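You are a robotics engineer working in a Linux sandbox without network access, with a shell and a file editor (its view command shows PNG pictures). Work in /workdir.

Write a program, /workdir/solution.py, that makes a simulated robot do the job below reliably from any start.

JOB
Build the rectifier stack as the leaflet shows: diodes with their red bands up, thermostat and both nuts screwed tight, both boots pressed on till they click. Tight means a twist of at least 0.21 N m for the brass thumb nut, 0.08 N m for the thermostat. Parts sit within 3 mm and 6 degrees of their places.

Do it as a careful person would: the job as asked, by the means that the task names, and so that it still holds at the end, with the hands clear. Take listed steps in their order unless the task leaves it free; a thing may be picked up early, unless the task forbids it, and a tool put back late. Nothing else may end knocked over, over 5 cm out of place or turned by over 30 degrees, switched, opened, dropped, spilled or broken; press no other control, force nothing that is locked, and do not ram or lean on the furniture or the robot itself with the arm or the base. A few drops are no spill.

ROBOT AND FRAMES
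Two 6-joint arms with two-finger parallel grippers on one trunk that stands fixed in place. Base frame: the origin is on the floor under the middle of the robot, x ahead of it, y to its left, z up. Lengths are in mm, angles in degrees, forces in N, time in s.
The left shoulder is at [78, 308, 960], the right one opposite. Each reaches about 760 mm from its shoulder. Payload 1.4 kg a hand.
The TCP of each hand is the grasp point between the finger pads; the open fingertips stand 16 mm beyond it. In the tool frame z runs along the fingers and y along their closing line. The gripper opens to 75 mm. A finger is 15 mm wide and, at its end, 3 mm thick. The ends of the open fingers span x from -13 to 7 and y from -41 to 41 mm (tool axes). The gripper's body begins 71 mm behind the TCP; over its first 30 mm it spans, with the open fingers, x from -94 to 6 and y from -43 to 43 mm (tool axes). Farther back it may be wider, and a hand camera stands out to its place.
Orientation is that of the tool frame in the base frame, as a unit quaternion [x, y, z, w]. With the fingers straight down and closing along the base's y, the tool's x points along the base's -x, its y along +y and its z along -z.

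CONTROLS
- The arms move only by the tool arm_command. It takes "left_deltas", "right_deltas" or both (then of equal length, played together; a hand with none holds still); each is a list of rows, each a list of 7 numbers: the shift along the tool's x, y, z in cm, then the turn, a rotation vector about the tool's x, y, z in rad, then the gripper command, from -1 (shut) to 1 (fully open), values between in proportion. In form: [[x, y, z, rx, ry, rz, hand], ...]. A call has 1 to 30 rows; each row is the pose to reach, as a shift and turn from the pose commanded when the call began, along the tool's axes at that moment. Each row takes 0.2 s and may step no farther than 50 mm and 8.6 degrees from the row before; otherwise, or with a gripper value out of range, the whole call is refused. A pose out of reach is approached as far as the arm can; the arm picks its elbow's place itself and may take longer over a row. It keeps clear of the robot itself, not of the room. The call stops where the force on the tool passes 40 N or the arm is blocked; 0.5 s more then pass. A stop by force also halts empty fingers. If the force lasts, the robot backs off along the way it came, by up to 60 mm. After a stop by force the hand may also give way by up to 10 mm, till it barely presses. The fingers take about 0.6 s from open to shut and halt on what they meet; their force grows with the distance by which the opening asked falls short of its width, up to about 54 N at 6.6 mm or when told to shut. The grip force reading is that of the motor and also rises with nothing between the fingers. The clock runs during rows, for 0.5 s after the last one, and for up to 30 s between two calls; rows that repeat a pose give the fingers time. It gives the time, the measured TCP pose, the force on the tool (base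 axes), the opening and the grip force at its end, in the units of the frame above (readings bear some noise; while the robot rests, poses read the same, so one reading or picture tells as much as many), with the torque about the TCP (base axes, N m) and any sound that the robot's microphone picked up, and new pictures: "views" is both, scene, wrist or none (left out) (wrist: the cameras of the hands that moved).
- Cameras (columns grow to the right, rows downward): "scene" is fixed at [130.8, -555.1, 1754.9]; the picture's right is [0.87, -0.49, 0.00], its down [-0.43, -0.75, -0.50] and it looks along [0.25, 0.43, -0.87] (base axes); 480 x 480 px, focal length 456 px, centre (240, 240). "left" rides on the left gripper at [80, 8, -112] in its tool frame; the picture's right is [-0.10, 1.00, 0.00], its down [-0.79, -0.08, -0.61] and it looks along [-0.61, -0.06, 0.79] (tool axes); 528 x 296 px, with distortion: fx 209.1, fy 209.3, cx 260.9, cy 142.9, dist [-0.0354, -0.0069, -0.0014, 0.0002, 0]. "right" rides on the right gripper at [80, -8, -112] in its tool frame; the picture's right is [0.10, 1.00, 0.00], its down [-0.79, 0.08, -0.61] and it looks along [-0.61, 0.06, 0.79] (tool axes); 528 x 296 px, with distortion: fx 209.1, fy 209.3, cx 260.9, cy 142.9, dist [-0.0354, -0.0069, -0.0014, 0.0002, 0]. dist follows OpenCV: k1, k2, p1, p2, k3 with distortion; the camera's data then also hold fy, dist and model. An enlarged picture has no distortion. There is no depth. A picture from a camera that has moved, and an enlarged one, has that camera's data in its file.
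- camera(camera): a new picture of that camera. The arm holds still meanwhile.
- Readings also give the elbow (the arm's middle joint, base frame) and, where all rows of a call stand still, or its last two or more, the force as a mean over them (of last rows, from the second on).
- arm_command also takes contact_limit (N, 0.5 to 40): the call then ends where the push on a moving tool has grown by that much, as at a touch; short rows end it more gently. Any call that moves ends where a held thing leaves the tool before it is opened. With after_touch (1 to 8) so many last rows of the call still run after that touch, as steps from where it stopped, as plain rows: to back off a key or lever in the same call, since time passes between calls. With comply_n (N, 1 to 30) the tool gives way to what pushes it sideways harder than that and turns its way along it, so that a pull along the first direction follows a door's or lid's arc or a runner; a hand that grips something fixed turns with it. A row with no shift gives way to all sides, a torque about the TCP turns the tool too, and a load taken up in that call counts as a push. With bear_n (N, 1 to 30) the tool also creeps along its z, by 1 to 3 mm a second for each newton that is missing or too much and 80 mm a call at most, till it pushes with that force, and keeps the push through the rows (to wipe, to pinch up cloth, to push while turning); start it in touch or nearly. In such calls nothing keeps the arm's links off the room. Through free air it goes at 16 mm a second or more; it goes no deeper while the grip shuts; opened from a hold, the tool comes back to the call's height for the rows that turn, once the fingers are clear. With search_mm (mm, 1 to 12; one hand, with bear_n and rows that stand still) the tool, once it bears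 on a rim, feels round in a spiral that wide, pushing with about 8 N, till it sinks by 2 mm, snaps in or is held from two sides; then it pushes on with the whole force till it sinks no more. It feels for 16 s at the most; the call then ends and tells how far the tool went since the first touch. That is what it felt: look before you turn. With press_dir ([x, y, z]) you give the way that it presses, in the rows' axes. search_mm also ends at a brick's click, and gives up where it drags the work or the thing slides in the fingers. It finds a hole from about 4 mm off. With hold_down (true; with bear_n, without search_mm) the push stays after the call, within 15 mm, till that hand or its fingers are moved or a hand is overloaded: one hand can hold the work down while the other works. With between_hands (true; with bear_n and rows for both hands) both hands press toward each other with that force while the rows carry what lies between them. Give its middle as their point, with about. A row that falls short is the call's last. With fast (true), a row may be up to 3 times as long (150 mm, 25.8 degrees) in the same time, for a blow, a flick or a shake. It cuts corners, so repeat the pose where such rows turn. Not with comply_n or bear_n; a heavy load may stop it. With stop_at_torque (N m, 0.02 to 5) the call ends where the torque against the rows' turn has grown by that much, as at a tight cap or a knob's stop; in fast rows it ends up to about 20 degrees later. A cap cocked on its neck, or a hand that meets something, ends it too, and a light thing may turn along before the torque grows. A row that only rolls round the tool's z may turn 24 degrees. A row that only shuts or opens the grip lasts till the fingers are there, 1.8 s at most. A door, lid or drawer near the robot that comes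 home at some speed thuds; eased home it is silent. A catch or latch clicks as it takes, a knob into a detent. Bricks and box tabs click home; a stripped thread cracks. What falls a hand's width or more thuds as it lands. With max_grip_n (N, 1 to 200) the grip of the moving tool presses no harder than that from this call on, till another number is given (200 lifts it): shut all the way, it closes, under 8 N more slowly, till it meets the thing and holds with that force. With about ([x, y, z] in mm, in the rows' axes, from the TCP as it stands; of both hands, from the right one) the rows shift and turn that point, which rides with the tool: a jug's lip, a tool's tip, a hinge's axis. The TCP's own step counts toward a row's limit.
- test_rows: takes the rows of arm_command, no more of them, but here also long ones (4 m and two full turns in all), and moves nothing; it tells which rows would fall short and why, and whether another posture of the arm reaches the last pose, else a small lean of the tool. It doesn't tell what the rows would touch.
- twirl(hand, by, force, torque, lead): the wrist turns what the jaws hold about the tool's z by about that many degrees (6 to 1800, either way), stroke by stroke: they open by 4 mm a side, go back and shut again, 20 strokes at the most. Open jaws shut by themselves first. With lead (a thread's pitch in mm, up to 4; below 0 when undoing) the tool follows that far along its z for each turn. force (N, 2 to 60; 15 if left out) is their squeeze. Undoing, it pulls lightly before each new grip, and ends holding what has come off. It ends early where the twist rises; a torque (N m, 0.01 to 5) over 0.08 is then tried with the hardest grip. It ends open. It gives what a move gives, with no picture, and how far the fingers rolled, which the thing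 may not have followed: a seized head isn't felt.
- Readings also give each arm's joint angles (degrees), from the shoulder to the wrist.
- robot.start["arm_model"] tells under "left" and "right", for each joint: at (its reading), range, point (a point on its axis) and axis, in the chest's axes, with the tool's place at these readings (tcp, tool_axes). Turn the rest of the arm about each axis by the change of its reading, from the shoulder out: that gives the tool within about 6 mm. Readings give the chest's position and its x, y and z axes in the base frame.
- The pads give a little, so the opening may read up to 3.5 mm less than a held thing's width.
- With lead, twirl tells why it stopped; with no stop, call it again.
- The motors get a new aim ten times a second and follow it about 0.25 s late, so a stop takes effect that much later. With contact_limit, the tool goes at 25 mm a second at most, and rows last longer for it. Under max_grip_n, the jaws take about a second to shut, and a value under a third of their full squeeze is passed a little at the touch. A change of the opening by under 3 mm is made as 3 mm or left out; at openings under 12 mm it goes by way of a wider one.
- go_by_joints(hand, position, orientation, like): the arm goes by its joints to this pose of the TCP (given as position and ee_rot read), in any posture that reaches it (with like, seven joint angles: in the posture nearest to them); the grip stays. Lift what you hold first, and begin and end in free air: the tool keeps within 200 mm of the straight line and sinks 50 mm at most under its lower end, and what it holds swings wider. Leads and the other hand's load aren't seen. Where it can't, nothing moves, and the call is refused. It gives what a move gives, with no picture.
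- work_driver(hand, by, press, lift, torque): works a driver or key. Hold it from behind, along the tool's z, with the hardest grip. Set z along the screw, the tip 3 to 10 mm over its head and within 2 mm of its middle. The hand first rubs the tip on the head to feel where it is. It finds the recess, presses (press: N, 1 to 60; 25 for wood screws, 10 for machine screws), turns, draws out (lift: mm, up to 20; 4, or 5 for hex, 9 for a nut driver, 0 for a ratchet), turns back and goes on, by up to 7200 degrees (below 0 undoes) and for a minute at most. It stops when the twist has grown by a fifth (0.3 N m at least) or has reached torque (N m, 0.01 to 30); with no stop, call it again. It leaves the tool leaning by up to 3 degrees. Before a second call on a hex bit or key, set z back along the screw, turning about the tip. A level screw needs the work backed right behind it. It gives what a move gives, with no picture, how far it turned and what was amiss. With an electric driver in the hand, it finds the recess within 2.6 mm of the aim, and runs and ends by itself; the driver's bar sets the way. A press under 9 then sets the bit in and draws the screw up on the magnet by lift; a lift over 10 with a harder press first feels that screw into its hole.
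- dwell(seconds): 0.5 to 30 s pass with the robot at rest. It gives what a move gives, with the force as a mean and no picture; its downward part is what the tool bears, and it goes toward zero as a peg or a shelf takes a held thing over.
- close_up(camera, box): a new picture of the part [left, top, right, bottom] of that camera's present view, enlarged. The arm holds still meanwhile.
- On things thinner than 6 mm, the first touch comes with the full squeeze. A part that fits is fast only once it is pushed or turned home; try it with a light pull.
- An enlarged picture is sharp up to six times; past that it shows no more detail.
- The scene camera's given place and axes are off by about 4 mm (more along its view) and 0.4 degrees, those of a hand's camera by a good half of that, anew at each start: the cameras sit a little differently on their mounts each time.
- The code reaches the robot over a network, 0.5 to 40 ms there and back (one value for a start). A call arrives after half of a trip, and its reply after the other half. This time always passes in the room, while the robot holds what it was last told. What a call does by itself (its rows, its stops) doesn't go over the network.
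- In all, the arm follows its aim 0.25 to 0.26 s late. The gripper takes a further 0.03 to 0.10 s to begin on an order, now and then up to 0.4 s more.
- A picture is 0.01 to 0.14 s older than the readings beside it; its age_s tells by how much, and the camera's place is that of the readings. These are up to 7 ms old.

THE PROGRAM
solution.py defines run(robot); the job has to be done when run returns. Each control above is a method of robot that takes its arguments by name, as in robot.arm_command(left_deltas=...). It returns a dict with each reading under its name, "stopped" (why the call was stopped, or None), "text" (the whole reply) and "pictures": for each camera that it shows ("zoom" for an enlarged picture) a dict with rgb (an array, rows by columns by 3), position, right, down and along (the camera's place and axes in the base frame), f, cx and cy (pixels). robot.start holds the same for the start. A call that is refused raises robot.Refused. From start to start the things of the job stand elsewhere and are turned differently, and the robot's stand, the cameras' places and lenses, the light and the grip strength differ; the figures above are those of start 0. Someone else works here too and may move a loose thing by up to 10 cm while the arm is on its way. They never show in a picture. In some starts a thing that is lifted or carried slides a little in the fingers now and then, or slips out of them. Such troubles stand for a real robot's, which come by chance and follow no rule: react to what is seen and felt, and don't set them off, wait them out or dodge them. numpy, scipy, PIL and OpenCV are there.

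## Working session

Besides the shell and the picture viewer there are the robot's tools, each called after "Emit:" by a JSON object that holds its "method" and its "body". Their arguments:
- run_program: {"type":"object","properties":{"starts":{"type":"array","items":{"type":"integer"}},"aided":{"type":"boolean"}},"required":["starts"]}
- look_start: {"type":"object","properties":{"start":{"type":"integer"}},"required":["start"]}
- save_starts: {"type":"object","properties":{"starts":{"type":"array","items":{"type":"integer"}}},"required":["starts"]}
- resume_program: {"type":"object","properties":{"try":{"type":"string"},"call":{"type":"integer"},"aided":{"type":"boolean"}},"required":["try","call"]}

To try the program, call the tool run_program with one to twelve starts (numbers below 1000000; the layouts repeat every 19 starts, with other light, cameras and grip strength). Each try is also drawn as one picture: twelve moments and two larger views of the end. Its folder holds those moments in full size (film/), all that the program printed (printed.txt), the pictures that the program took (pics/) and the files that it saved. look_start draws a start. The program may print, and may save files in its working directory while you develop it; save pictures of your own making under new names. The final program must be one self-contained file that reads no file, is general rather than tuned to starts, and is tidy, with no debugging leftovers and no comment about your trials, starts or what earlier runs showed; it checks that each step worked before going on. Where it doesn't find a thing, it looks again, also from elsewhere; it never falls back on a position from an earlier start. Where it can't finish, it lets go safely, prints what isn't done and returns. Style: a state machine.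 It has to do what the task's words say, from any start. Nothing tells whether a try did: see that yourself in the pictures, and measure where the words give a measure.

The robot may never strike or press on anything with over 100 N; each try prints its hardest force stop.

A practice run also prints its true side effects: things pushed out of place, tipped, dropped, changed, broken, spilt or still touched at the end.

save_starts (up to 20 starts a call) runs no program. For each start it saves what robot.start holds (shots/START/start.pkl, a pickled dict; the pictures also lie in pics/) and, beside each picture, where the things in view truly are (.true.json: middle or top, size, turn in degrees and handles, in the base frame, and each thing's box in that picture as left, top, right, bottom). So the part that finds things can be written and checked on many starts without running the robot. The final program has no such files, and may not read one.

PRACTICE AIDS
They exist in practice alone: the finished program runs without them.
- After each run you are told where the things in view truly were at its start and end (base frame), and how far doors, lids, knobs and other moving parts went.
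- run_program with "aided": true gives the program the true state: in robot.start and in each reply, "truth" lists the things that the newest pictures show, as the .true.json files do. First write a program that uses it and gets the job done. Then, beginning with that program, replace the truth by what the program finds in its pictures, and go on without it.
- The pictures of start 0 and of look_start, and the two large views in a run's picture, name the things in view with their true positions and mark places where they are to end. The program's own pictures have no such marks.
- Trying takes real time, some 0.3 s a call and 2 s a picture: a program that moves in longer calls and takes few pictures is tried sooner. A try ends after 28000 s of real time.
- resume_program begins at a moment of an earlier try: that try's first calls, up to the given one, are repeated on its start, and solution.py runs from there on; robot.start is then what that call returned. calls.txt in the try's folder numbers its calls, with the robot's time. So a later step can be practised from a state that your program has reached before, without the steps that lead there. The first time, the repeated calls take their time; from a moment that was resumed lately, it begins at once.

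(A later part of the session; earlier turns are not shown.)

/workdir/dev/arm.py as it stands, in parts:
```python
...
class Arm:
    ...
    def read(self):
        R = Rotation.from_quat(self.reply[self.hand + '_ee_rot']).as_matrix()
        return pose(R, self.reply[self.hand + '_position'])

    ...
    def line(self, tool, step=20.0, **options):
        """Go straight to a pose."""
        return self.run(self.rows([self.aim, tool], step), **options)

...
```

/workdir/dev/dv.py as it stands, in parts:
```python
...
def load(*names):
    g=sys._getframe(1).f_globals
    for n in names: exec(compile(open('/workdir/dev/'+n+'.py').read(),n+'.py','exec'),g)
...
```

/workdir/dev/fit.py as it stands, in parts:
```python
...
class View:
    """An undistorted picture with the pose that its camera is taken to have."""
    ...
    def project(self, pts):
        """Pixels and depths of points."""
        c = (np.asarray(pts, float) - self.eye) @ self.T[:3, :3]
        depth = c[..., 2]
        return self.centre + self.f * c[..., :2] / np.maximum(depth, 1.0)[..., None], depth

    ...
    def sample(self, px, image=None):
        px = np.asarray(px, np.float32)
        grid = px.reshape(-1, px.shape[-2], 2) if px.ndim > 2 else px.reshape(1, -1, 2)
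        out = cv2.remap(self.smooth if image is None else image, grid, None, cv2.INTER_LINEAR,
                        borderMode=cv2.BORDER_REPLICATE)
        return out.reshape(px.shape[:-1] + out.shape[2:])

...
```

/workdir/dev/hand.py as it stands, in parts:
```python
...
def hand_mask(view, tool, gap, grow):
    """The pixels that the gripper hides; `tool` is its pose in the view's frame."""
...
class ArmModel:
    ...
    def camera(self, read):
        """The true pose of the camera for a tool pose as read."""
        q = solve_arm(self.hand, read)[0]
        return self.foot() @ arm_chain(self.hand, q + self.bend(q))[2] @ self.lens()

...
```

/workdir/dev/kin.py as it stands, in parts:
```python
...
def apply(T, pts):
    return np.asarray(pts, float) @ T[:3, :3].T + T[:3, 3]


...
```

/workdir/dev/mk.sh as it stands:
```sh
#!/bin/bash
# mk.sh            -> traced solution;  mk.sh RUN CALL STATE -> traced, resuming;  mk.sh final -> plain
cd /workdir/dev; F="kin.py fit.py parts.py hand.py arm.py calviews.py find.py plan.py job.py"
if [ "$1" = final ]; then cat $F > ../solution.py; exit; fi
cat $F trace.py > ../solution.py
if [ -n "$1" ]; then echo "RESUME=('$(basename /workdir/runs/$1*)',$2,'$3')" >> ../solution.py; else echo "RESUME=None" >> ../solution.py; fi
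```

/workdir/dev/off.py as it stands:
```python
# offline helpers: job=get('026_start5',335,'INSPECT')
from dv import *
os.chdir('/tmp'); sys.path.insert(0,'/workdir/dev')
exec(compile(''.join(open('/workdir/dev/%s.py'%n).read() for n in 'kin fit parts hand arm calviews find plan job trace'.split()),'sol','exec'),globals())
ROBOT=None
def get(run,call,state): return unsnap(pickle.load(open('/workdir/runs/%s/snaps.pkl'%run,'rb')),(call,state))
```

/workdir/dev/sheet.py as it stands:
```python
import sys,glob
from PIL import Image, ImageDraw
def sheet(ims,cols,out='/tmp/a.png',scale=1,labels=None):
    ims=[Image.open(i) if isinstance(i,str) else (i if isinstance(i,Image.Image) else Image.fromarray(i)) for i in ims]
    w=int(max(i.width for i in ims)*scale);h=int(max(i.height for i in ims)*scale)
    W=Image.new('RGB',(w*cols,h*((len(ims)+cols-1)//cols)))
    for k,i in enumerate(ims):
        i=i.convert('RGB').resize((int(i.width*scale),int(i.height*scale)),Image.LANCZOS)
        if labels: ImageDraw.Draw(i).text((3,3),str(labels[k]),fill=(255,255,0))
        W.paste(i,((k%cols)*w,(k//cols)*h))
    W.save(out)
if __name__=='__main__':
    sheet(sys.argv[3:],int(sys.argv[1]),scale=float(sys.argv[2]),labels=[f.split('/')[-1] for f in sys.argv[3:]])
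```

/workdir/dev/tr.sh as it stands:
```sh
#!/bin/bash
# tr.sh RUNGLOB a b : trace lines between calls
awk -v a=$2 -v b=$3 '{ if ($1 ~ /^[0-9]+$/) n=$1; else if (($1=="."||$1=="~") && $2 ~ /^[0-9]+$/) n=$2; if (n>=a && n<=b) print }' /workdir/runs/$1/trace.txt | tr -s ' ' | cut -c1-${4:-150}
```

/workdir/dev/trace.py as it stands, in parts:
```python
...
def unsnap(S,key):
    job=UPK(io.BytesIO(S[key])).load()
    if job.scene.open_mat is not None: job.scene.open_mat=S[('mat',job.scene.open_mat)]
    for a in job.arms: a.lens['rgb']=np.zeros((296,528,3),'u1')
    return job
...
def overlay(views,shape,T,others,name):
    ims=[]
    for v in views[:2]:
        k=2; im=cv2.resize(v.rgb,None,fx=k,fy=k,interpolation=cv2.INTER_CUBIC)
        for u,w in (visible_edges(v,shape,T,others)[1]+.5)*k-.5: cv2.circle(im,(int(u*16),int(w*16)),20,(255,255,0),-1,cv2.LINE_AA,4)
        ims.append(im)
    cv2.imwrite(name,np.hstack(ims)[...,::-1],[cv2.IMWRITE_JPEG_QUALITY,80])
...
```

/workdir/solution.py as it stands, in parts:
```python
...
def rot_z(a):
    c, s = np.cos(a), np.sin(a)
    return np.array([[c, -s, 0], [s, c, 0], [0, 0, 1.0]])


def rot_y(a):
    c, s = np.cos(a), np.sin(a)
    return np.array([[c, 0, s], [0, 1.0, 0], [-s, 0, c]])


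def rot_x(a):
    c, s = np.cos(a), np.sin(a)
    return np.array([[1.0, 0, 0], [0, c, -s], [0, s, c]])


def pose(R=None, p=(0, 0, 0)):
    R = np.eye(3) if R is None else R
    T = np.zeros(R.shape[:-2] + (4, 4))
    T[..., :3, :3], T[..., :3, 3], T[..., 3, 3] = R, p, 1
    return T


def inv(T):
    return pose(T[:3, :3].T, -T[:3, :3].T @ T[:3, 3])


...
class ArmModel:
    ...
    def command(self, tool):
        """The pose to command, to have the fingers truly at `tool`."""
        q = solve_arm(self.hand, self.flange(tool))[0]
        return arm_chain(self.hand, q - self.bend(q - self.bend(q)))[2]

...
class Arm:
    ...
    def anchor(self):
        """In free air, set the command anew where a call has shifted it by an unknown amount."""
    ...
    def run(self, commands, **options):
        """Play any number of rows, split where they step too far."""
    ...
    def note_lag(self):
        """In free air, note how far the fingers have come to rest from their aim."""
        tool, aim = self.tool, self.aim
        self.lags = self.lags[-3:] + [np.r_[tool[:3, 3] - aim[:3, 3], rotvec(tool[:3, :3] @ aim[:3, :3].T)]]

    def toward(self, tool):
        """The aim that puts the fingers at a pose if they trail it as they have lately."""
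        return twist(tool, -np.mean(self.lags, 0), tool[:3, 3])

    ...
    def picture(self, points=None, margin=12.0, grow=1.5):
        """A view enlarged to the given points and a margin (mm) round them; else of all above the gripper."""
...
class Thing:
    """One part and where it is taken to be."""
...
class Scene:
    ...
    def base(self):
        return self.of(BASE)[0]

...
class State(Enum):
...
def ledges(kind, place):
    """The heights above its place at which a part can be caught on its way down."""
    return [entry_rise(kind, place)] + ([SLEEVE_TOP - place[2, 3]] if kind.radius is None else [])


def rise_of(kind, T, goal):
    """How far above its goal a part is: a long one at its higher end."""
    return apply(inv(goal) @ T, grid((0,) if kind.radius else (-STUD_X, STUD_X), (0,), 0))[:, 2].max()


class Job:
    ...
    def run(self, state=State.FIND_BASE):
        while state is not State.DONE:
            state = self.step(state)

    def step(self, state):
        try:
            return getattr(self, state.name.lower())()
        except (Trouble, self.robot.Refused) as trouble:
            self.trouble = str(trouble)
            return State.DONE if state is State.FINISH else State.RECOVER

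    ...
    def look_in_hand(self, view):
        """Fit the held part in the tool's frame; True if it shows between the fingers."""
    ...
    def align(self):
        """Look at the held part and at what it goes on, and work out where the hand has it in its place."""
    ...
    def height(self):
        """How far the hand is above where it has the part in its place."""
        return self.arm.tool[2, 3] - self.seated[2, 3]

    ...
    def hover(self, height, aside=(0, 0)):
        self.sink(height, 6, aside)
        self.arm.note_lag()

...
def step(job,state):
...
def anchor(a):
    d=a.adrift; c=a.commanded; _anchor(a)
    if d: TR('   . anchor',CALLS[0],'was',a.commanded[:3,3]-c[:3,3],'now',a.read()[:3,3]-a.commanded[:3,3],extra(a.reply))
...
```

Emit:
{"method": "resume_program", "body": {"try": "033_start77", "call": 233}}

```text
start 77: the program ran to its end; ended at 946 s after 221 calls; force stops 0; side effects: stack sink is still touched; stack minus is still touched; picture: runs/034_start77/film.png
truly, at the start (base frame, mm): lower heat sink middle [347.0, 195.0, 785.0], turned 175.0 degrees; lower bus bar middle [520.0, 504.0, 752.0], turned -87.0 degrees; upper bus bar middle [331.0, -137.0, 748.0], turned -38.0 degrees; diode locator middle [625.0, 187.0, 745.0], turned -79.0 degrees; disc diode middle [364.0, 412.0, 740.0], turned 164.0 degrees; disc diode middle [272.0, 367.0, 740.0], turned 179.0 degrees; disc diode middle [408.0, 324.0, 740.0], turned 15.0 degrees; upper heat sink middle [639.0, 446.0, 748.0], turned -90.0 degrees; stud sleeve middle [516.0, 195.0, 748.0], turned 16.0 degrees; insulating collar middle [535.0, 150.0, 734.0], turned -128.0 degrees; thrust washer middle [481.0, -330.0, 743.0], turned -79.0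 degrees; stud sleeve middle [733.0, -80.0, 748.0], turned 69.0 degrees; insulating collar middle [584.0, -17.0, 734.0], turned 176.0 degrees; thrust washer middle [532.0, -320.0, 743.0], turned -79.0 degrees; blue terminal boot middle [336.0, 486.0, 739.0], turned -162.0 degrees; red terminal boot middle [332.0, 549.0, 739.0], turned 108.0 degrees
truly, at the end (base frame, mm): lower heat sink middle [338.0, 123.0, 785.0], turned 146.0 degrees; lower bus bar middle [355.0, 152.0, 795.0], turned 147.0 degrees; upper bus bar middle [331.0, -137.0, 748.0], turned -38.0 degrees; diode locator middle [625.0, 187.0, 745.0], turned -79.0 degrees; disc diode middle [364.0, 412.0, 740.0], turned 164.0 degrees; disc diode middle [272.0, 367.0, 740.0], turned 179.0 degrees; disc diode middle [408.0, 324.0, 740.0], turned 15.0 degrees; upper heat sink middle [639.0, 446.0, 748.0], turned -90.0 degrees; stud sleeve middle [418.0, 70.0, 793.0], turned 0.0 degrees; insulating collar middle [535.0, 150.0, 734.0], turned -128.0 degrees; thrust washer middle [481.0, -330.0, 743.0], turned -79.0 degrees; stud sleeve middle [256.0, 177.0, 793.0], turned 158.0 degrees; insulating collar middle [584.0, -17.0, 734.0], turned 176.0 degrees; thrust washer middle [532.0, -320.0, 743.0], turned -79.0 degrees; blue terminal boot middle [336.0, 486.0, 739.0], turned -162.0 degrees; red terminal boot middle [332.0, 549.0, 739.0], turned 108.0 degrees
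hook -7.1 -5.4 -1.3 -1.2 -5.6 -1.3 -4.0 -1.6
hook8 -5.6 -5.5 -1.4 -1.9 -6.2 -6.0 -4.9 -5.8
sweep -4.1 -3.5 -4.8 -5.8 -5.2 -1.1 -3.7 -4.0
tap -3.2 -3.1 -1.3 -3.0 -1.2 -4.7 -1.4 -1.4
search -10.5 -28.6 -1.5 -27.5
```

```bash
cd /workdir/dev; grep -n "text\| search " ../runs/034_start77/trace.txt | cut -c1-330 | tail -22; python3 - <<'E'
import pickle
L=pickle.load(open('/workdir/runs/034_start77/log.pkl','rb'))
p=None
for n,name,k,r in L:
    if 'search_mm' in k: print(n, r['time']-p, r['stopped'])
    p=r.get('time',p)
E
grep "in_hand" ../runs/034_start77/trace.txt | awk '{print $2,$(NF-2),$(NF-1),$NF}' | tr '\n' ';' | cut -c1-1200
```

```text
200:   . 431 l search z 809.8 lag [-8.2 4.0 -14.7] [-0.50 -0.40 -0.10] F [0 1 0] tq -0.02 gap 49.6 stopped in row 2 (left hand): it sank and bears again, or is held from two sides; the commanded pose is now the measured one
201:   text  first touch: [0.0, 0.6, -9.8]|chest position: [0.1, 0.2, 959.9]|chest axes: [[1.0, 0.0, 0.0001], [0.0, 1.0, 0.0], [-0.0001, 0.0, 1.0]]|stopped in row 2 (left hand): it sank and bears again, or is held from two sides; the commanded pose is now the measured one
209:   . 439 l search z 791.6 lag [-8.2 5.5 -31.6] [-3.6 -4.1 -0.20] F [-5 3 8] tq 0.06 gap 49.6 
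210:   text elbow: [77.9, -352.2, 1222.0]|left joints allow a turn about the tool's z of: [120.0, -120.0]|the left tool went since the first touch: [-1.4, 1.1, -28.0]|chest position: [-0.0, 0.2, 959.9]|chest axes: [[1.0, 0.0, 0.0001], [0.0, 1.0, 0.0], [-0.0001, 0.0, 1.0]]
217:   . 446 l search z 818.1 lag [-8.7 9.7 -5.3] [-1.6 -1.2 -0.20] F [-4 1 4] tq 0.06 gap 49.8 
218:   text _elbow: [77.9, -352.2, 1222.0]|left joints allow a turn about the tool's z of: [120.0, -120.0]|the left tool went since the first touch: [-3.2, 5.9, -0.9]|chest position: [-0.1, 0.2, 959.9]|chest axes: [[1.0, 0.0, 0.0002], [0.0, 1.0, 0.0], [-0.0002, 0.0, 1.0]]
226:   . 454 l search z 791.1 lag [-13.4 9.9 -33.1] [0.70 -0.00 0.30] F [-3 4 13] tq -0.12 gap 49.8 
227:   text elbow: [77.9, -352.2, 1222.0]|left joints allow a turn about the tool's z of: [120.0, -120.0]|the left tool went since the first touch: [-5.2, 5.9, -26.8]|chest position: [-0.1, 0.2, 959.9]|chest axes: [[1.0, 0.0, 0.0002], [0.0, 1.0, 0.0], [-0.0002, 0.0, 1.0]]
431 4.7999999999999545 stopped in row 2 (left hand): it sank and bears again, or is held from two sides; the commanded pose is now the measured one
439 8.300000000000068 None
446 16.899999999999977 None
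454 13.100000000000023 None
236 [-0.01 -0.01 0.01];242 [0.01 0.27 -0.02];248 [0.01 2.5 0.01];254 [-0.00 0.34 0.04];260 [0.02 0.71 -0.01];266 [0.05 -2.2 -0.03];272 [-0.02 0.51 -0.01];278 [0.03 -2.5 -0.02];284 [0.02 0.09 0.01];290 [0.02 0.38 -0.01];296 [0.01 2.5 -0.02];302 [-0.01 0.43 0.02];308 [0.03 -0.05 -0.02];314 [0.01 0.48 0.01];320 [-0.02 0.44 0.03];326 [0.01 -0.01 -0.02];332 [-0.01 0.12 0.00];339 [0.03 1.6 -0.02];346 [0.02 1.4 0.01];353 [0.00 0.51 0.00];360 [-0.01 0.85 0.00];367 [0.04 -2.1 0.00];374 [0.04 0.48 -0.02];381 [0.04 1.6 -0.02];388 [0.06 1.9 -0.03];393 [-0.03 1.6 0.02];398 [-0.00 1.2 -0.00];403 [-0.04 0.29 0.02];408 [0.04 1.3 -0.02];413 [0.05 0.40 -0.03];418 [0.02 -0.03 -0.03];423 [-0.02 1.0 0.00];428 [-0.02 0.72 0.05];435 [0.03 -4.3 -0.01];443 [-0.09 4.1 0.05];450 [0.23 3.5 -0.15];
```

```bash
cd /workdir/dev; cat > x12.py <<'EOF'

def experiment(job):
    arm=job.arm; part=job.part
    while len(job.ledges)>1 : job.step(State.ALIGN); job.step(State.INSERT)
    ledge=job.ledges[0]
    def at(x,y,h,roll=0,pitch=0,yaw=0):
        goal=job.seated@arm.hold
        return arm.toward(goal@pose(rot_z(np.radians(yaw))@rot_x(-np.radians(roll))@rot_y(np.radians(pitch)),(x,y,ledge+h))@inv(arm.hold))
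    def go(poses,step): return arm.run(arm.rows([arm.aim]+poses,step))
    def rows(poses): return arm.run([arm.model.command(T) for T in poses])
    def hook(x,y,roll=8,deep=-1.0):
        go([at(x,y+2.5,4,roll)],5); arm.note_lag()
        go([at(x,y+2.5,deep+.5,roll),at(x,y-7,deep-.5,roll),at(x,y-6,deep-2,roll/2),at(x,y-3,-6,0),at(x,y,-7,0)],1.0)
    def zig(x,y,roll=9,rx=0,ry=3.5,cy=-1,yaw=0):
        go([at(x,y+2.5,4,roll)],5); arm.note_lag(); k=np.arange(60); a=2*np.pi*k/8
        h=np.interp(k,(0,44,59),(1.8,-2.6,-7)); r=np.interp(k,(0,40,56),(roll,roll,0)); f=np.interp(k,(0,50,59),(1,1,0))
        rows([at(x+f[k]*rx*np.sin(a[k]*.62),y+f[k]*(cy+ry*np.cos(a[k])),h[k],r[k],0,f[k]*yaw*np.sin(a[k]*.43)) for k in k])
    def zigx(x,y): zig(x,y,rx=2.5)
    def zigxy(x,y): zig(x,y,rx=2.5,yaw=.8)
    def zigbig(x,y): zig(x,y,12,3.5,5,-2,1.0)
    def zig5(x,y): zig(x,y,5,2.5,3.5,-1,.8)
    for f in (hook,zig,zigx,zigxy,zigbig,zig5):
        out=[]
        for x,y in ((0,0),(1.2,0),(-1.2,0),(0,1.2),(0,-1.2),(0,0),(1,1),(-1,-1),(1,-1),(-1,1)):
            job.tries.clear(); job.hover(ledge+8); arm.anchor(); job.align(); f(x,y); h=job.height()-ledge
            goal=job.seated@arm.hold; job.look_in_hand(arm.picture(Thing(part.kind, arm.tool @ arm.hold).corners, margin=8))
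            out.append('%.0f/%.0f'%(-h,ledge-rise_of(part.kind,part.T,goal)))
        print(f.__name__,*out,job.scene.base.T[:2,3].round())
EOF
./mk.sh 033_start77 233 ALIGN; cat x12.py >> ../solution.py
```

```text
(no output)
```

Emit:
{"method": "resume_program", "body": {"try": "033_start77", "call": 233}}

```text
start 77: the program ran to its end; ended at 1495 s after 420 calls; force stops 0; side effects: stack minus is still touched; picture: runs/035_start77/film.png
truly, at the start (base frame, mm): lower heat sink middle [347.0, 195.0, 785.0], turned 175.0 degrees; lower bus bar middle [520.0, 504.0, 752.0], turned -87.0 degrees; upper bus bar middle [331.0, -137.0, 748.0], turned -38.0 degrees; diode locator middle [625.0, 187.0, 745.0], turned -79.0 degrees; disc diode middle [364.0, 412.0, 740.0], turned 164.0 degrees; disc diode middle [272.0, 367.0, 740.0], turned 179.0 degrees; disc diode middle [408.0, 324.0, 740.0], turned 15.0 degrees; upper heat sink middle [639.0, 446.0, 748.0], turned -90.0 degrees; stud sleeve middle [516.0, 195.0, 748.0], turned 16.0 degrees; insulating collar middle [535.0, 150.0, 734.0], turned -128.0 degrees; thrust washer middle [481.0, -330.0, 743.0], turned -79.0 degrees; stud sleeve middle [733.0, -80.0, 748.0], turned 69.0 degrees; insulating collar middle [584.0, -17.0, 734.0], turned 176.0 degrees; thrust washer middle [532.0, -320.0, 743.0], turned -79.0 degrees; blue terminal boot middle [336.0, 486.0, 739.0], turned -162.0 degrees; red terminal boot middle [332.0, 549.0, 739.0], turned 108.0 degrees
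truly, at the end (base frame, mm): lower heat sink middle [342.0, 120.0, 785.0], turned 146.0 degrees; lower bus bar middle [360.0, 146.0, 814.0], turned 146.0 degrees; upper bus bar middle [331.0, -137.0, 748.0], turned -38.0 degrees; diode locator middle [625.0, 187.0, 745.0], turned -79.0 degrees; disc diode middle [364.0, 412.0, 740.0], turned 164.0 degrees; disc diode middle [408.0, 324.0, 740.0], turned 15.0 degrees; upper heat sink middle [639.0, 446.0, 748.0], turned -90.0 degrees; stud sleeve middle [422.0, 65.0, 793.0], turned -2.0 degrees; insulating collar middle [535.0, 150.0, 734.0], turned -128.0 degrees; thrust washer middle [481.0, -330.0, 743.0], turned -79.0 degrees; stud sleeve middle [261.0, 174.0, 793.0], turned 180.0 degrees; insulating collar middle [584.0, -17.0, 734.0], turned 176.0 degrees; thrust washer middle [532.0, -320.0, 743.0], turned -79.0 degrees; blue terminal boot middle [336.0, 486.0, 739.0], turned -162.0 degrees; red terminal boot middle [332.0, 549.0, 739.0], turned 108.0 degrees; brass thumb nut middle [324.0, -289.0, 737.0], turned -167.0 degrees
hook 8/6 7/7 7/7 7/7 7/7 7/7 7/6 1/1 7/6 2/1 [332. 120.]
zig 2/2 5/5 2/1 6/5 2/1 6/6 2/2 6/6 6/6 2/2 [333. 122.]
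zigx 7/7 7/6 2/1 6/6 7/7 6/5 6/4 7/6 6/4 2/1 [333. 121.]
zigxy 6/2 5/0 6/6 6/0 6/5 7/6 5/1 6/2 6/6 6/0 [333. 122.]
zigbig 7/5 6/3 7/5 6/5 6/4 6/5 6/6 7/6 7/6 7/6 [333. 122.]
zig5 5/5 5/5 2/1 5/0 8/7 7/7 7/6 6/5 7/6 7/6 [333. 121.]
```

```bash
cd /workdir/dev; ./tr.sh 033_start84 535 562 150 | sed 's/look_//; s/gap.*//; s/ tq.*//' | cut -c1-100;  ./tr.sh 033_start79 660 700 150 | grep -v "ALIGN\|INSERT"| sed 's/look_//; s/gap.*//; s/ tq.*//' | cut -c1-100 | head -50
```

```text
 . 535 l set_down z 777.9 lag [-5.9 -3.3 -4.2] [-0.80 1.6 0.00] F [-5 -3 -3]
 . 536 l set_down z 772.2 lag [-6.2 -3.3 -4.1] [-0.90 1.6 -0.10] F [0 -1 -2]
 . 537 l grip z 774.0 lag [-1.8 -1.0 -2.1] [-0.30 0.70 -0.00] F [-1 0 -1]
 . 538 l rise z 811.3 lag [-0.44 0.74 -2.8] [0.20 0.10 0.10] F [0 0 -2]
 ~ 539 at 0.95/0.96 n46 d [-0.20 -1.4 -0.82] r [-1.9 1.7 -0.23]
539 PLAN upper heat sink
 move build left lean 7 w 54 cost 0.08 from [404 538 729] r 419 to [366 87 803]
539 INSPECT upper heat sink
 ~ 541 at 0.64/0.71 n65 d [-7.6 -4.4 1.9] r [-2.4 0.62 -1.9]
541 GRASP upper heat sink
 . 542 l grasp z 755.3 lag [-0.01 -0.23 0.43] [0.30 0.10 -0.10] F [-1 -1 1]
 . 543 l grasp z 750.0 lag [-0.21 0.18 0.23] [0.20 -0.20 0.10] F [1 -1 1]
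 . 544 l grip z 749.6 lag [0.29 -0.32 -0.17] [0.20 -0.00 0.20] F [-2 -3 0]
 . 545 l rise z 775.9 lag [0.04 -0.44 -3.9] [-0.00 0.20 -0.00] F [5 3 -7]
545 CARRY upper heat sink
 ~ 546 in_hand 0.35/0.39 n58 d [-2.5 -1.2 0.21] r [-1.8 4.2 -1.3]
 ~ 546 in_hand 0.35/0.37 n77 d [-0.22 2.5 0.16] r [0.67 -3.4 -2.1]
 ~ 546 in_hand 0.52/0.59 n84 d [-6.0 -2.1 0.42] r [-11.0 14.4 -0.00]
 ~ 546 in_hand 0.59/0.60 n76 d [-1.4 0.75 3.5] r [-1.4 -0.84 -1.1]
547 ALIGN upper heat sink
 ~ 549 at_base 0.88/0.90 n28 d [-1.9 -2.2 1.0] r [-0.17 0.07 -0.42]
 ~ 549 in_hand 0.61/0.63 n84 d [0.71 -1.1 -0.98] r [0.79 1.4 0.88]
 . 550 l hover z 866.2 lag [11.4 21.6 -4.9] [6.6 -4.6 -3.2] F [8 5 -2]
550 ALIGN upper heat sink
 ~ 552 at_base 0.07/0.09 n31 d [-2.8 -3.3 -1.4] r [-0.14 0.12 0.06]
 ~ 552 at_base 0.61/0.62 n30 d [-8.0 -11.5 0.64] r [-0.01 0.03 5.7]
 ~ 552 in_hand 0.65/0.65 n83 d [0.19 -0.77 -0.26] r [0.51 0.26 0.24]
 . 553 l hover z 865.5 lag [5.5 22.3 -7.3] [6.7 -2.6 -3.2] F [2 8 -6]
553 ALIGN upper heat sink
 ~ 555 at_base 0.12/0.13 n59 d [-1.5 -2.1 -0.72] r [-0.07 0.11 -0.53]
 ~ 555 at_base 0.69/0.70 n46 d [-8.6 -15.5 0.87] r [-0.05 -0.03 7.5]
 ~ 555 in_hand 0.67/0.67 n83 d [-0.09 0.09 0.08] r [0.07 0.05 0.02]
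 . 556 l hover z 866.1 lag [1.0 25.5 -8.6] [7.5 -1.6 -3.2] F [1 9 -7]
556 ALIGN upper heat sink
 ~ 558 at_base 0.12/0.16 n30 d [-2.9 -5.6 1.4] r [-0.29 0.14 0.15]
 ~ 558 at_base 0.54/0.54 n26 d [-7.2 -16.6 0.05] r [-0.00 0.01 6.5]
 ~ 558 in_hand 0.68/0.68 n83 d [-0.00 -0.09 0.10] r [0.01 0.01 0.05]
 . 559 l hover z 866.6 lag [-1.1 30.3 -8.6] [8.4 -1.3 -4.0] F [1 9 -3]
559 ALIGN upper heat sink
 ~ 561 at_base 0.20/0.21 n28 d [-1.3 -3.4 -0.52] r [-0.16 0.04 0.28]
 ~ 561 at_base 0.46/0.46 n33 d [-3.8 -13.5 0.04] r [-0.00 0.01 5.3]
 ~ 561 in_hand 0.67/0.67 n83 d [-0.00 -0.13 -0.12] r [-0.10 0.00 -0.03]
 . 562 l hover z 866.0 lag [-6.7 30.8 -10.9] [8.5 0.40 -3.7] F [4 4 -2]
562 ALIGN upper heat sink
 ~ 661 in_hand 0.81/0.83 n51 d [1.7 -0.45 1.6] r [1.8 0.50 1.8]
 . 662 l set_down z 784.9 lag [-3.9 -2.4 -0.31] [-0.60 0.50 0.00] F [0 0 -4]
 . 663 l set_down z 778.0 lag [-3.8 -1.8 -1.5] [-0.40 0.70 0.10] F [-2 0 -3]
 . 664 l grip z 778.3 lag [-2.0 -1.3 -1.1] [-0.20 0.10 0.00] F [3 1 -2]
 . 665 l rise z 816.5 lag [0.07 -0.91 -0.82] [-0.10 -0.20 0.00] F [5 1 -1]
 ~ 666 at 0.68/0.69 n63 d [1.8 -1.8 1.0] r [-0.89 -1.1 -0.63]
666 PLAN upper heat sink
 move build left lean 10 w 54 cost 0.19 from [432 413 731] r 388 to [403 -23 803]
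666 INSPECT upper heat sink
 ~ 668 at 0.66/0.72 n61 d [-9.6 0.54 -1.3] r [0.02 0.33 -0.07]
668 GRASP upper heat sink
 . 669 l grasp z 754.8 lag [0.59 0.72 0.96] [0.30 -0.10 0.40] F [2 1 -1]
 . 670 l grasp z 749.2 lag [0.12 0.16 0.75] [0.40 -0.10 0.40] F [1 0 0]
 . 671 l grip z 748.4 lag [0.32 -0.14 -0.05] [0.10 0.20 0.20] F [1 -1 3]
 . 672 l rise z 774.0 lag [-6.7 -2.6 -4.8] [-0.30 1.6 0.10] F [0 0 -6]
672 CARRY upper heat sink
 ~ 673 in_hand 0.32/0.36 n57 d [-2.8 -1.2 0.06] r [-1.6 1.2 -0.94]
 ~ 673 in_hand 0.37/0.39 n73 d [-0.00 2.2 1.0] r [1.7 7.2 -3.1]
 ~ 673 in_hand 0.65/0.68 n57 d [-6.2 0.62 -2.7] r [-5.9 -0.84 -1.5]
 ~ 673 in_hand 0.66/0.68 n56 d [-6.8 -0.39 -1.3] r [0.55 6.0 -0.57]
 ~ 676 at_base 0.88/0.90 n72 d [2.3 1.3 1.3] r [0.09 -0.14 -0.43]
 ~ 676 in_hand 0.67/0.69 n55 d [0.24 -1.4 0.45] r [0.26 0.11 0.54]
 . 677 l hover z 862.8 lag [7.9 6.5 -1.0] [2.4 -2.5 0.00] F [-4 5 3]
 . 678 l insert z 855.7 lag [8.3 6.1 -0.70] [2.3 -2.9 0.10] F [3 1 4]
 ~ 679 in_hand 0.61/0.62 n57 d [-1.5 1.1 -0.59] r [-0.28 -0.63 0.02]
 . 680 l hover z 839.8 lag [7.1 4.8 0.40] [1.8 -2.5 0.10] F [0 0 4]
 ~ 682 at_base 0.81/0.81 n82 d [0.08 0.54 1.1] r [-0.01 -0.02 0.07]
 ~ 682 in_hand 0.56/0.57 n55 d [-1.7 -0.00 -0.30] r [-0.01 -0.72 0.09]
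 . 683 l hover z 836.7 lag [3.8 1.8 2.1] [0.80 -1.3 -0.00] F [-4 3 5]
 . 684 l insert z 835.3 lag [2.6 0.03 9.4] [-0.10 -0.80 -0.00] F [2 3 14]
 . 685 l hover z 838.1 lag [0.13 -0.20 -0.08] [0.10 -0.10 -0.20] F [-5 5 -2]
 ~ 687 at_base 0.78/0.79 n99 d [0.28 0.27 1.7] r [0.08 -0.39 0.01]
 ~ 687 in_hand 0.53/0.59 n55 d [-1.4 3.1 0.27] r [-1.1 -0.61 -0.16]
 ~ 687 in_hand 0.55/0.58 n90 d [-2.8 0.47 7.7] r [1.1 -0.77 -1.7]
 ~ 687 in_hand 0.57/0.59 n55 d [-1.9 3.4 2.8] r [-1.5 -0.74 1.5]
 ~ 687 in_hand 0.59/0.60 n55 d [-1.4 3.3 0.18] r [-1.6 -0.60 -0.42]
 . 688 l hover z 838.6 lag [-1.6 0.15 -2.9] [0.30 0.50 -0.20] F [-4 3 -5]
 ~ 690 at_base 0.78/0.79 n101 d [0.99 0.04 2.6] r [-0.06 -0.44 0.10]
 ~ 690 in_hand 0.59/0.61 n57 d [0.14 1.7 -0.52] r [-0.56 0.05 -0.17]
 . 691 l hover z 839.6 lag [-1.5 1.7 -2.7] [0.40 0.40 0.10] F [7 -4 -4]
 ~ 693 at_base 0.84/0.86 n89 d [1.6 1.1 2.9] r [0.08 -0.23 0.14]
 ~ 693 in_hand 0.63/0.66 n57 d [0.05 2.4 -0.30] r [-0.78 -0.02 -0.14]
 . 694 l hover z 840.9 lag [-0.62 0.50 -2.2] [0.50 0.30 0.10] F [6 -4 -4]
 ~ 696 at_base 0.83/0.84 n88 d [0.10 0.24 2.4] r [0.09 -0.15 0.06]
 ~ 696 in_hand 0.57/0.57 n57 d [0.07 0.87 -0.38] r [-0.27 0.01 -0.15]
 . 697 l hover z 838.5 lag [-4.0 -0.32 1.3] [-0.10 1.0 0.20] F [-5 3 -2]
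 . 698 l insert z 836.5 lag [-5.4 -0.46 7.7] [-0.40 1.6 0.20] F [-2 3 10]
 . 699 l hover z 840.0 lag [-3.3 -1.1 -0.84] [-0.00 0.90 0.00] F [0 -1 -2]
```

```bash
cd /workdir/dev; sed -n 1,30p t_dims.py; cat dv.py; sed -n 1,118p fit.py; sed -n 160,228p fit.py; ls ../runs/033_start84/pics | sed -n '1,3p;200,203p'
```

```text
exec(open('/workdir/dev/off.py').read())
np.set_printoptions(precision=2,suppress=True,linewidth=200)
def mk(t):
    rgb,f,c,T,b=t; v=View(dict(rgb=rgb,f=f,cx=c[0]+.5,cy=c[1]+.5),T); v.blocked=b; return v
def dimfit(name,fn,p,inst,sigma,iters=4):
    p=np.array(p,float); N=len(p); inst=[list(i) for i in inst]
    for it in range(iters):
        sh=[]; shape=fn(p); H=0;g=0
        for I in inst:
            vs,T,oth=I[:3]; piv=apply(T,[0,0,5])
            if it==0: f=_locate(vs,shape,T,sigma,piv,oth,reach=45,turns=(0,-1,1))
            else: f=refine(vs,shape,I[3],sigma,piv,oth)
            I[3:]=[f.T]; sh.append(f.share)
            if f.share<.4: continue
            Hh=np.zeros((N+6,N+6)); gg=np.zeros(N+6)
            for v in vs:
                pts,px,n=visible_edges(v,shape,f.T,oth)
                if len(pts)<5: continue
                off,cl=find_edges(v,px,n,3.5 if it<2 else 2.5); J=[]
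                for k in range(N):
                    q=p.copy();q[k]+=1e-5; px2=visible_edges(v,fn(q),f.T,oth)[1]
                    J.append(((px2-px)*n).sum(1)/1e-5 if len(px2)==len(px) and np.abs(px2-px).max()<.01 else np.zeros(len(px)))
                for k in range(6):
                    m=np.zeros(6);m[k]=1e-5; J.append(((v.project(apply(twist(np.eye(4),m,piv),pts))[0]-px)*n).sum(1)/1e-5)
                J=np.array(J).T; w=cl/(1+(off/(2 if it<2 else .8))**2)**2/.4**2
                Hh+=J.T@(w[:,None]*J); gg+=J.T@(w*off)
            Hh[N:,N:]+=np.diag(1/(np.array(sigma)*np.repeat([1,np.pi/180],3))**2)
            S=Hh[:N,N:]@np.linalg.inv(Hh[N:,N:]); H=H+Hh[:N,:N]-S@Hh[N:,:N]; g=g+gg[:N]-S@gg[N:]
        p=p+np.linalg.solve(H+np.eye(N),g)
    print(name,p,'\n   +-',np.sqrt(np.diag(np.linalg.inv(H+1e-3*np.eye(N)))),'share',np.round(sh,2)); return p,inst
import pickle,cv2,glob,sys,os,json
import numpy as np
np.set_printoptions(precision=2,suppress=True,linewidth=180)
from sheet import sheet
def load(*names):
    g=sys._getframe(1).f_globals
    for n in names: exec(compile(open('/workdir/dev/'+n+'.py').read(),n+'.py','exec'),g)
def campose(p):
    R=np.c_[p['right'],p['down'],p['along']]; u,_,vt=np.linalg.svd(R)
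    T=np.eye(4);T[:3,:3]=u@vt;T[:3,3]=p['position'];return T
def draw(view,items,k=2,ve=None):
    im=cv2.resize(view.rgb,None,fx=k,fy=k,interpolation=cv2.INTER_CUBIC)
    b=cv2.resize(view.blocked.astype('u1'),None,fx=k,fy=k,interpolation=cv2.INTER_NEAREST)
    cs,_=cv2.findContours(b,cv2.RETR_LIST,cv2.CHAIN_APPROX_NONE); cv2.drawContours(im,cs,-1,(90,90,255),1)
    cols=[(255,255,0),(0,255,255),(255,0,255),(255,255,255)]
    for i,px in enumerate(items):
        for u,v in (px+.5)*k-.5: cv2.circle(im,(int(round(u*16)),int(round(v*16))),12,cols[i%4],-1,cv2.LINE_AA,4)
    return im

# ------------------------------------------------------------------ shapes


class Shape:
    """Sharp edges and solids of a rigid thing, in its own frame (z up)."""

    def __init__(self):
        self.lines, self.rings, self.cones, self.boxes, self.drums = [], [], [], [], []

    def loop(self, corners, z):
        pts = [(x, y, z) for x, y in corners]
        self.lines += list(zip(pts, pts[1:] + pts[:1]))
        return self

    def slab(self, corners, z0, z1):
        return self.loop(corners, z0).loop(corners, z1)

    def block(self, x0, x1, y0, y1, z0, z1):
        self.boxes.append((x0, y0, z0, x1, y1, z1))
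        return self

    def ring(self, x, y, z, r):
        self.rings.append((x, y, z, r))
        return self

    def drum(self, x, y, r, z0, z1, rims=(0, 1)):
        self.drums.append((x, y, r, z0, z1))
        self.cones.append((x, y, r, z0, z1))
        for k in rims:
            self.ring(x, y, (z0, z1)[k], r)
        return self

    def add(self, other, x=0.0, y=0.0, z=0.0, edges=True):
        d = np.array([x, y, z])
        if edges:
            self.lines += [(d + a, d + b) for a, b in other.lines]
            self.rings += [(a + x, b + y, c + z, r) for a, b, c, r in other.rings]
            self.cones += [(a + x, b + y, r, c + z, e + z) for a, b, r, c, e in other.cones]
        self.drums += [(a + x, b + y, r, c + z, e + z) for a, b, r, c, e in other.drums]
        self.boxes += [tuple(np.add(b, np.tile(d, 2))) for b in other.boxes]
        return self

    def outline(self, eye, step):
        """Points and directions of the edges that an eye at `eye` could see."""
        lines = list(self.lines)
        for x, y, r, z0, z1 in self.cones:
            dx, dy = eye[0] - x, eye[1] - y
            dist = np.hypot(dx, dy)
            if dist > 1.05 * r:
                for side in (-1, 1):
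                    a = np.arctan2(dy, dx) + side * np.arccos(r / dist)
                    u, v = x + r * np.cos(a), y + r * np.sin(a)
                    lines.append(((u, v, z0), (u, v, z1)))
        pts, dirs = [], []
        for a, b in lines:
            a, d = np.asarray(a, float), np.subtract(b, a)
            length = np.linalg.norm(d)
            n = int(np.clip(length / step, 2, 40))
            pts.append(a + np.outer((np.arange(n) + 0.5) / n, d))
            dirs.append(np.tile(d / length, (n, 1)))
        for x, y, z, r in self.rings:
            n = int(np.clip(2 * np.pi * r / step, 12, 64))
            a = np.arange(n) * 2 * np.pi / n
            pts.append(np.c_[x + r * np.cos(a), y + r * np.sin(a), np.full(n, z)])
            dirs.append(np.c_[-np.sin(a), np.cos(a), np.zeros(n)])
        pts, dirs = np.vstack(pts), np.vstack(dirs)
        seen = ~self.hides(eye, pts, -0.25)
        return pts[seen], dirs[seen]

    def hides(self, eye, pts, grow=0.0):
        """Which of the points lie behind one of the solids, each grown by `grow`."""
        d = pts - eye
        d = np.where(np.abs(d) < 1e-9, 1e-9, d)
        behind = np.zeros(len(pts), bool)
        for box in self.boxes:
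            t0 = (np.array(box[:3]) - grow - eye) / d
            t1 = (np.array(box[3:]) + grow - eye) / d
            near, far = np.minimum(t0, t1).max(1), np.maximum(t0, t1).min(1)
            behind |= (near < far) & (near < 1) & (far > 0)
        flat = d[:, 0] ** 2 + d[:, 1] ** 2
        for x, y, r, z0, z1 in self.drums:
            ex, ey = eye[0] - x, eye[1] - y
            mid = -(ex * d[:, 0] + ey * d[:, 1]) / flat
            gap = mid ** 2 - (ex * ex + ey * ey - (r + grow) ** 2) / flat
            half = np.sqrt(np.maximum(gap, 0))
            t0, t1 = (z0 - grow - eye[2]) / d[:, 2], (z1 + grow - eye[2]) / d[:, 2]
            near = np.maximum(mid - half, np.minimum(t0, t1))
            far = np.minimum(mid + half, np.maximum(t0, t1))
            behind |= (gap > 0) & (near < far) & (near < 1) & (far > 0)
        return behind

    def hulls(self):
        """The corners of each solid."""
        boxes = [[(x, y, z) for x in b[0::3] for y in b[1::3] for z in b[2::3]] for b in self.boxes]
        drums = [np.r_[circle(r, z0, 10, x, y), circle(r, z1, 10, x, y)] for x, y, r, z0, z1 in self.drums]
        return [np.array(hull, float) for hull in boxes + drums]

    def distance(self, pts):
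        """How far points are from the nearest solid; negative inside."""
        nearest = np.full(pts.shape[:-1], np.inf)
        for box in np.array(self.boxes).reshape(-1, 2, 3):
            out = np.maximum(box[0] - pts, pts - box[1])
            nearest = np.minimum(nearest, np.linalg.norm(np.maximum(out, 0), axis=-1) + np.minimum(out.max(-1), 0))
        for x, y, r, z0, z1 in self.drums:
            side = np.hypot(pts[..., 0] - x, pts[..., 1] - y) - r
            end = np.maximum(z0 - pts[..., 2], pts[..., 2] - z1)
            nearest = np.minimum(nearest, np.hypot(np.maximum(side, 0), np.maximum(end, 0)) + np.minimum(np.maximum(side, end), 0))
        return nearest


def rect(x0, x1, y0, y1):
    return [(x0, y0), (x1, y0), (x1, y1), (x0, y1)]


# ---------------------------------------------------------------- pictures


        out = cv2.remap(self.smooth if image is None else image, grid, None, cv2.INTER_LINEAR,
                        borderMode=cv2.BORDER_REPLICATE)
        return out.reshape(px.shape[:-1] + out.shape[2:])

    def edge_maps(self):
        """Saturated edge strength across each of twelve directions."""
        if self._tensor is None:
            img = cv2.GaussianBlur(self.smooth, (0, 0), 0.9)
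            img = img / np.sqrt(img.mean(2, keepdims=True) / 160 + 0.2)
            gx, gy = (cv2.Sobel(img, cv2.CV_32F, *o, scale=0.125) for o in ((1, 0), (0, 1)))
            xx, xy, yy = (gx * gx).sum(2), (gx * gy).sum(2), (gy * gy).sum(2)
            maps = []
            for a in np.arange(12) * np.pi / 12:
                c, s = float(np.cos(a)), float(np.sin(a))
                across = c * c * xx + 2 * c * s * xy + s * s * yy
                g = np.maximum(across - 3 * (xx + yy - across), 0)
                maps.append(np.where(self.blocked, 0.15, g / (g + 30)).astype(np.float32))
            self._tensor = maps
        return self._tensor


# ------------------------------------------------ fitting shapes to pictures


def hidden(view, pts, others):
    """Which points lie behind one of the other shapes, given as (shape, pose)."""
    behind = np.zeros(len(pts), bool)
    for shape, T in others:
        back = inv(T)
        behind |= shape.hides(apply(back, view.eye), apply(back, pts), 1.0)
    return behind


def visible_edges(view, shape, T, others=(), spacing=5.0):
    """Edge points of a shape at pose T that the view shows, with their pixels and normals."""
    shape = shape[view] if isinstance(shape, dict) else shape
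    eye = apply(inv(T), view.eye)
    step = spacing * max(np.linalg.norm(eye), 100.0) / view.f
    pts, dirs = shape.outline(eye, step)
    pts, dirs = apply(T, pts), dirs @ T[:3, :3].T
    ok = view.shows(pts) & ~hidden(view, pts, others)
    pts, dirs = pts[ok], dirs[ok]
    px = view.project(pts)[0]
    along = view.project(pts + 0.1 * dirs)[0] - px
    along /= np.linalg.norm(along, axis=1, keepdims=True) + 1e-9
    return pts, px, np.c_[along[:, 1], -along[:, 0]]


def find_edges(view, px, normal, reach):
    """Offset along each normal to the best colour step, and how clear that step is."""
    s = np.arange(-reach - 1.5, reach + 1.51, 0.5)
    line = px[:, None] + s[None, :, None] * normal[:, None]
    along = np.c_[-normal[:, 1], normal[:, 0]][:, None]
    profile = sum(view.sample(line + k * along) for k in (-1.6, 0, 1.6)) / 3
    slope = np.linalg.norm(profile[:, 4:] - profile[:, :-4], axis=2) / 2
    level = np.sqrt(profile[:, 2:-2].mean(2) / 160 + 0.2)
    s = s[2:-2]
    peak = np.zeros_like(slope, bool)
    peak[:, 1:-1] = (slope[:, 1:-1] >= slope[:, :-2]) & (slope[:, 1:-1] > slope[:, 2:])
    g = (slope / level) ** 2
    clear = g / (g + 40)
    merit = np.where(peak, clear * g ** 0.1 * np.exp(-0.8 * (s / reach) ** 2), 0)
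    k = np.clip(merit.argmax(1), 1, len(s) - 2)
    rows = np.arange(len(px))
    a, b, c = slope[rows, k - 1], slope[rows, k], slope[rows, k + 1]
    nudge = np.clip(0.25 * (a - c) / np.minimum(a - 2 * b + c, -1e-6), -0.25, 0.25)
    return s[k] + nudge, np.where(merit.max(1) > 0, clear[rows, k], 0)


000_left.json
000_left.png
000_right.json
1142_zoom.png
1146_zoom.json
1146_zoom.png
1147_zoom.json
```

```bash
cd /workdir/dev; ls ../runs/033_start84/pics | grep -c png; ls ../runs/033_start84/pics | grep "^5[89]._zoom.png\|^60._zoom.png" | tr '\n' ' '; cat ../runs/033_start84/pics/595_zoom.json | head -c 600; sed -n 119,159p fit.py
```

```text
653
581_zoom.png 586_zoom.png 588_zoom.png 593_zoom.png 596_zoom.png 597_zoom.png 599_zoom.png 600_zoom.png 602_zoom.png 603_zoom.png 605_zoom.png 606_zoom.png 608_zoom.png 609_zoom.png class View:
    """An undistorted picture with the pose that its camera is taken to have."""

    def __init__(self, picture, T):
        self.rgb = np.ascontiguousarray(picture['rgb'])
        self.smooth = cv2.GaussianBlur(self.rgb.astype(np.float32), (0, 0), 0.7)
        self.f = float(picture['f'])
        self.centre = np.array([picture['cx'], picture['cy']], float) - 0.5
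        self.height, self.width = self.rgb.shape[:2]
        self.T = T
        self.blocked = np.zeros((self.height, self.width), bool)
        self.colours = {}
        self._tensor = None

    @property
    def eye(self):
        return self.T[:3, 3]

    def project(self, pts):
        """Pixels and depths of points."""
        c = (np.asarray(pts, float) - self.eye) @ self.T[:3, :3]
        depth = c[..., 2]
        return self.centre + self.f * c[..., :2] / np.maximum(depth, 1.0)[..., None], depth

    def rays(self, px):
        xy = (np.asarray(px, float) - self.centre) / self.f
        return np.concatenate([xy, np.ones(xy.shape[:-1] + (1,))], -1) @ self.T[:3, :3].T

    def on_plane(self, px, z):
        ray = self.rays(px)
        return self.eye + ray * ((z - self.eye[2]) / np.minimum(ray[..., 2], -1e-3))[..., None]

    def shows(self, pts, margin=3):
        px, depth = self.project(pts)
        ok = (depth > 30) & (px > margin).all(-1) & (px < (self.width - 1 - margin, self.height - 1 - margin)).all(-1)
        at = np.where(ok[..., None], px, 0).round().astype(int)
        return ok & ~self.blocked[at[..., 1], at[..., 0]]

    def sample(self, px, image=None):
        px = np.asarray(px, np.float32)
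        grid = px.reshape(-1, px.shape[-2], 2) if px.ndim > 2 else px.reshape(1, -1, 2)cat: ../runs/033_start84/pics/595_zoom.json: No such file or directory
```

```bash
cd /workdir/dev; cat >> off.py <<'EOF'
_C={}
def runinfo(run):
    if run not in _C:
        d='/workdir/runs/'+run; L=pickle.load(open(d+'/log.pkl','rb')); fs=sorted(glob.glob(d+'/pics/*_zoom.png'),key=lambda f:int(os.path.basename(f).split('_')[0]))
        cs=[(n,k['camera']) for n,name,k,r in L if name=='close_up']; fs=fs[-len(cs):]
        _C[run]=(dict((n,(f,h)) for (n,h),f in zip(cs,fs)),L,pickle.load(open(d+'/snaps.pkl','rb')))
    return _C[run]
def before(run,call):
    S=runinfo(run)[2]; ks=[k for k in S if k[0]!='mat' and k[0]<call]; return unsnap(S,ks[-1])
def pic(run,call,job=None,grow=1.5):
    P,L,S=runinfo(run); f,h=P[call]; job=job or before(run,call); arm=[a for a in job.arms if a.hand==h][0]
    shot=json.load(open(f[:-4]+'.json')); shot['rgb']=cv2.imread(f)[...,::-1]
    arm.reply=[r for n,name,k,r in L if n<call and name!='close_up' and h+'_finger_gap' in r][-1]
    u,_,vt=np.linalg.svd(np.c_[shot['right'],shot['down'],shot['along']]); read=pose(u@vt,shot['position'])@inv(arm.model.mount)
    v=View(shot,arm.model.camera(read)); v.read,v.arm=read,arm; v.blocked=hand_mask(v,v.T@arm.model.fingers,arm.gap,grow); return v
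def show(items,cols=2,scale=.62):
    fs=[]
    for i,(v,shape,T,*o) in enumerate(items): overlay([v],shape,T,o[0] if o else (),'/tmp/s%d.jpg'%i); fs.append('/tmp/s%d.jpg'%i)
    os.system('python3 /workdir/dev/sheet.py %d %f %s'%(cols,scale,' '.join(fs)))
EOF
cat ../runs/033_start84/pics/593_zoom.json | tr -d ' \n' | head -c 500; cat > /tmp/f1.py <<'EOF'
exec(open('/workdir/dev/off.py').read())
R='033_start84'; job=get(R,595,'GRASP'); T=job.part.T; ims=[]
for call in (593,595):
    v=pic(R,call)
    xs=np.arange(-125,125,.2); ys=np.arange(-35,35,.2); P=np.stack([*np.meshgrid(xs,ys),np.full((len(ys),len(xs)),36.)],-1)
    im=v.sample(v.project(apply(T,P))[0],v.rgb.astype('f4')); im=(255*(im/255)**.5).astype('u1')
    for x in range(-120,121,10): cv2.line(im,(int((x+125)*5),0),(int((x+125)*5),20 if x else 50),(255,255,0),1)
    ims.append(im)
    prof=im[150:200].mean((0,2)); d=np.diff(cv2.GaussianBlur(prof[None].astype('f4'),(0,0),2)[0]); k=[i for i in range(1,len(d)-1) if abs(d[i])>.5 and abs(d[i])>=abs(d[i-1]) and abs(d[i])>abs(d[i+1])]
    print(apply(inv(T),v.eye).round(),[('%+.1f'%(xs[i]+.1),'u' if d[i]>0 else 'd') for i in k if abs(xs[i])<80])
cv2.imwrite('/tmp/a.png',np.vstack(ims)[...,::-1])
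EOF
python3 /tmp/f1.py
```

```text
{"position":[328.1,481.9,880.3],"right":[-0.6009,0.7991,-0.0223],"down":[0.5636,0.4432,0.6971],"along":[0.5669,0.4063,-0.7166],"f":258.7,"cx":314.7,"cy":195.1,"age_s":0.037}Traceback (most recent call last):
  File "/tmp/f1.py", line 1, in <module>
    exec(open('/workdir/dev/off.py').read())
    ~~~~^^^^^^^^^^^^^^^^^^^^^^^^^^^^^^^^^^^^
  File "<string>", line 2, in <module>
ModuleNotFoundError: No module named 'dv'
```

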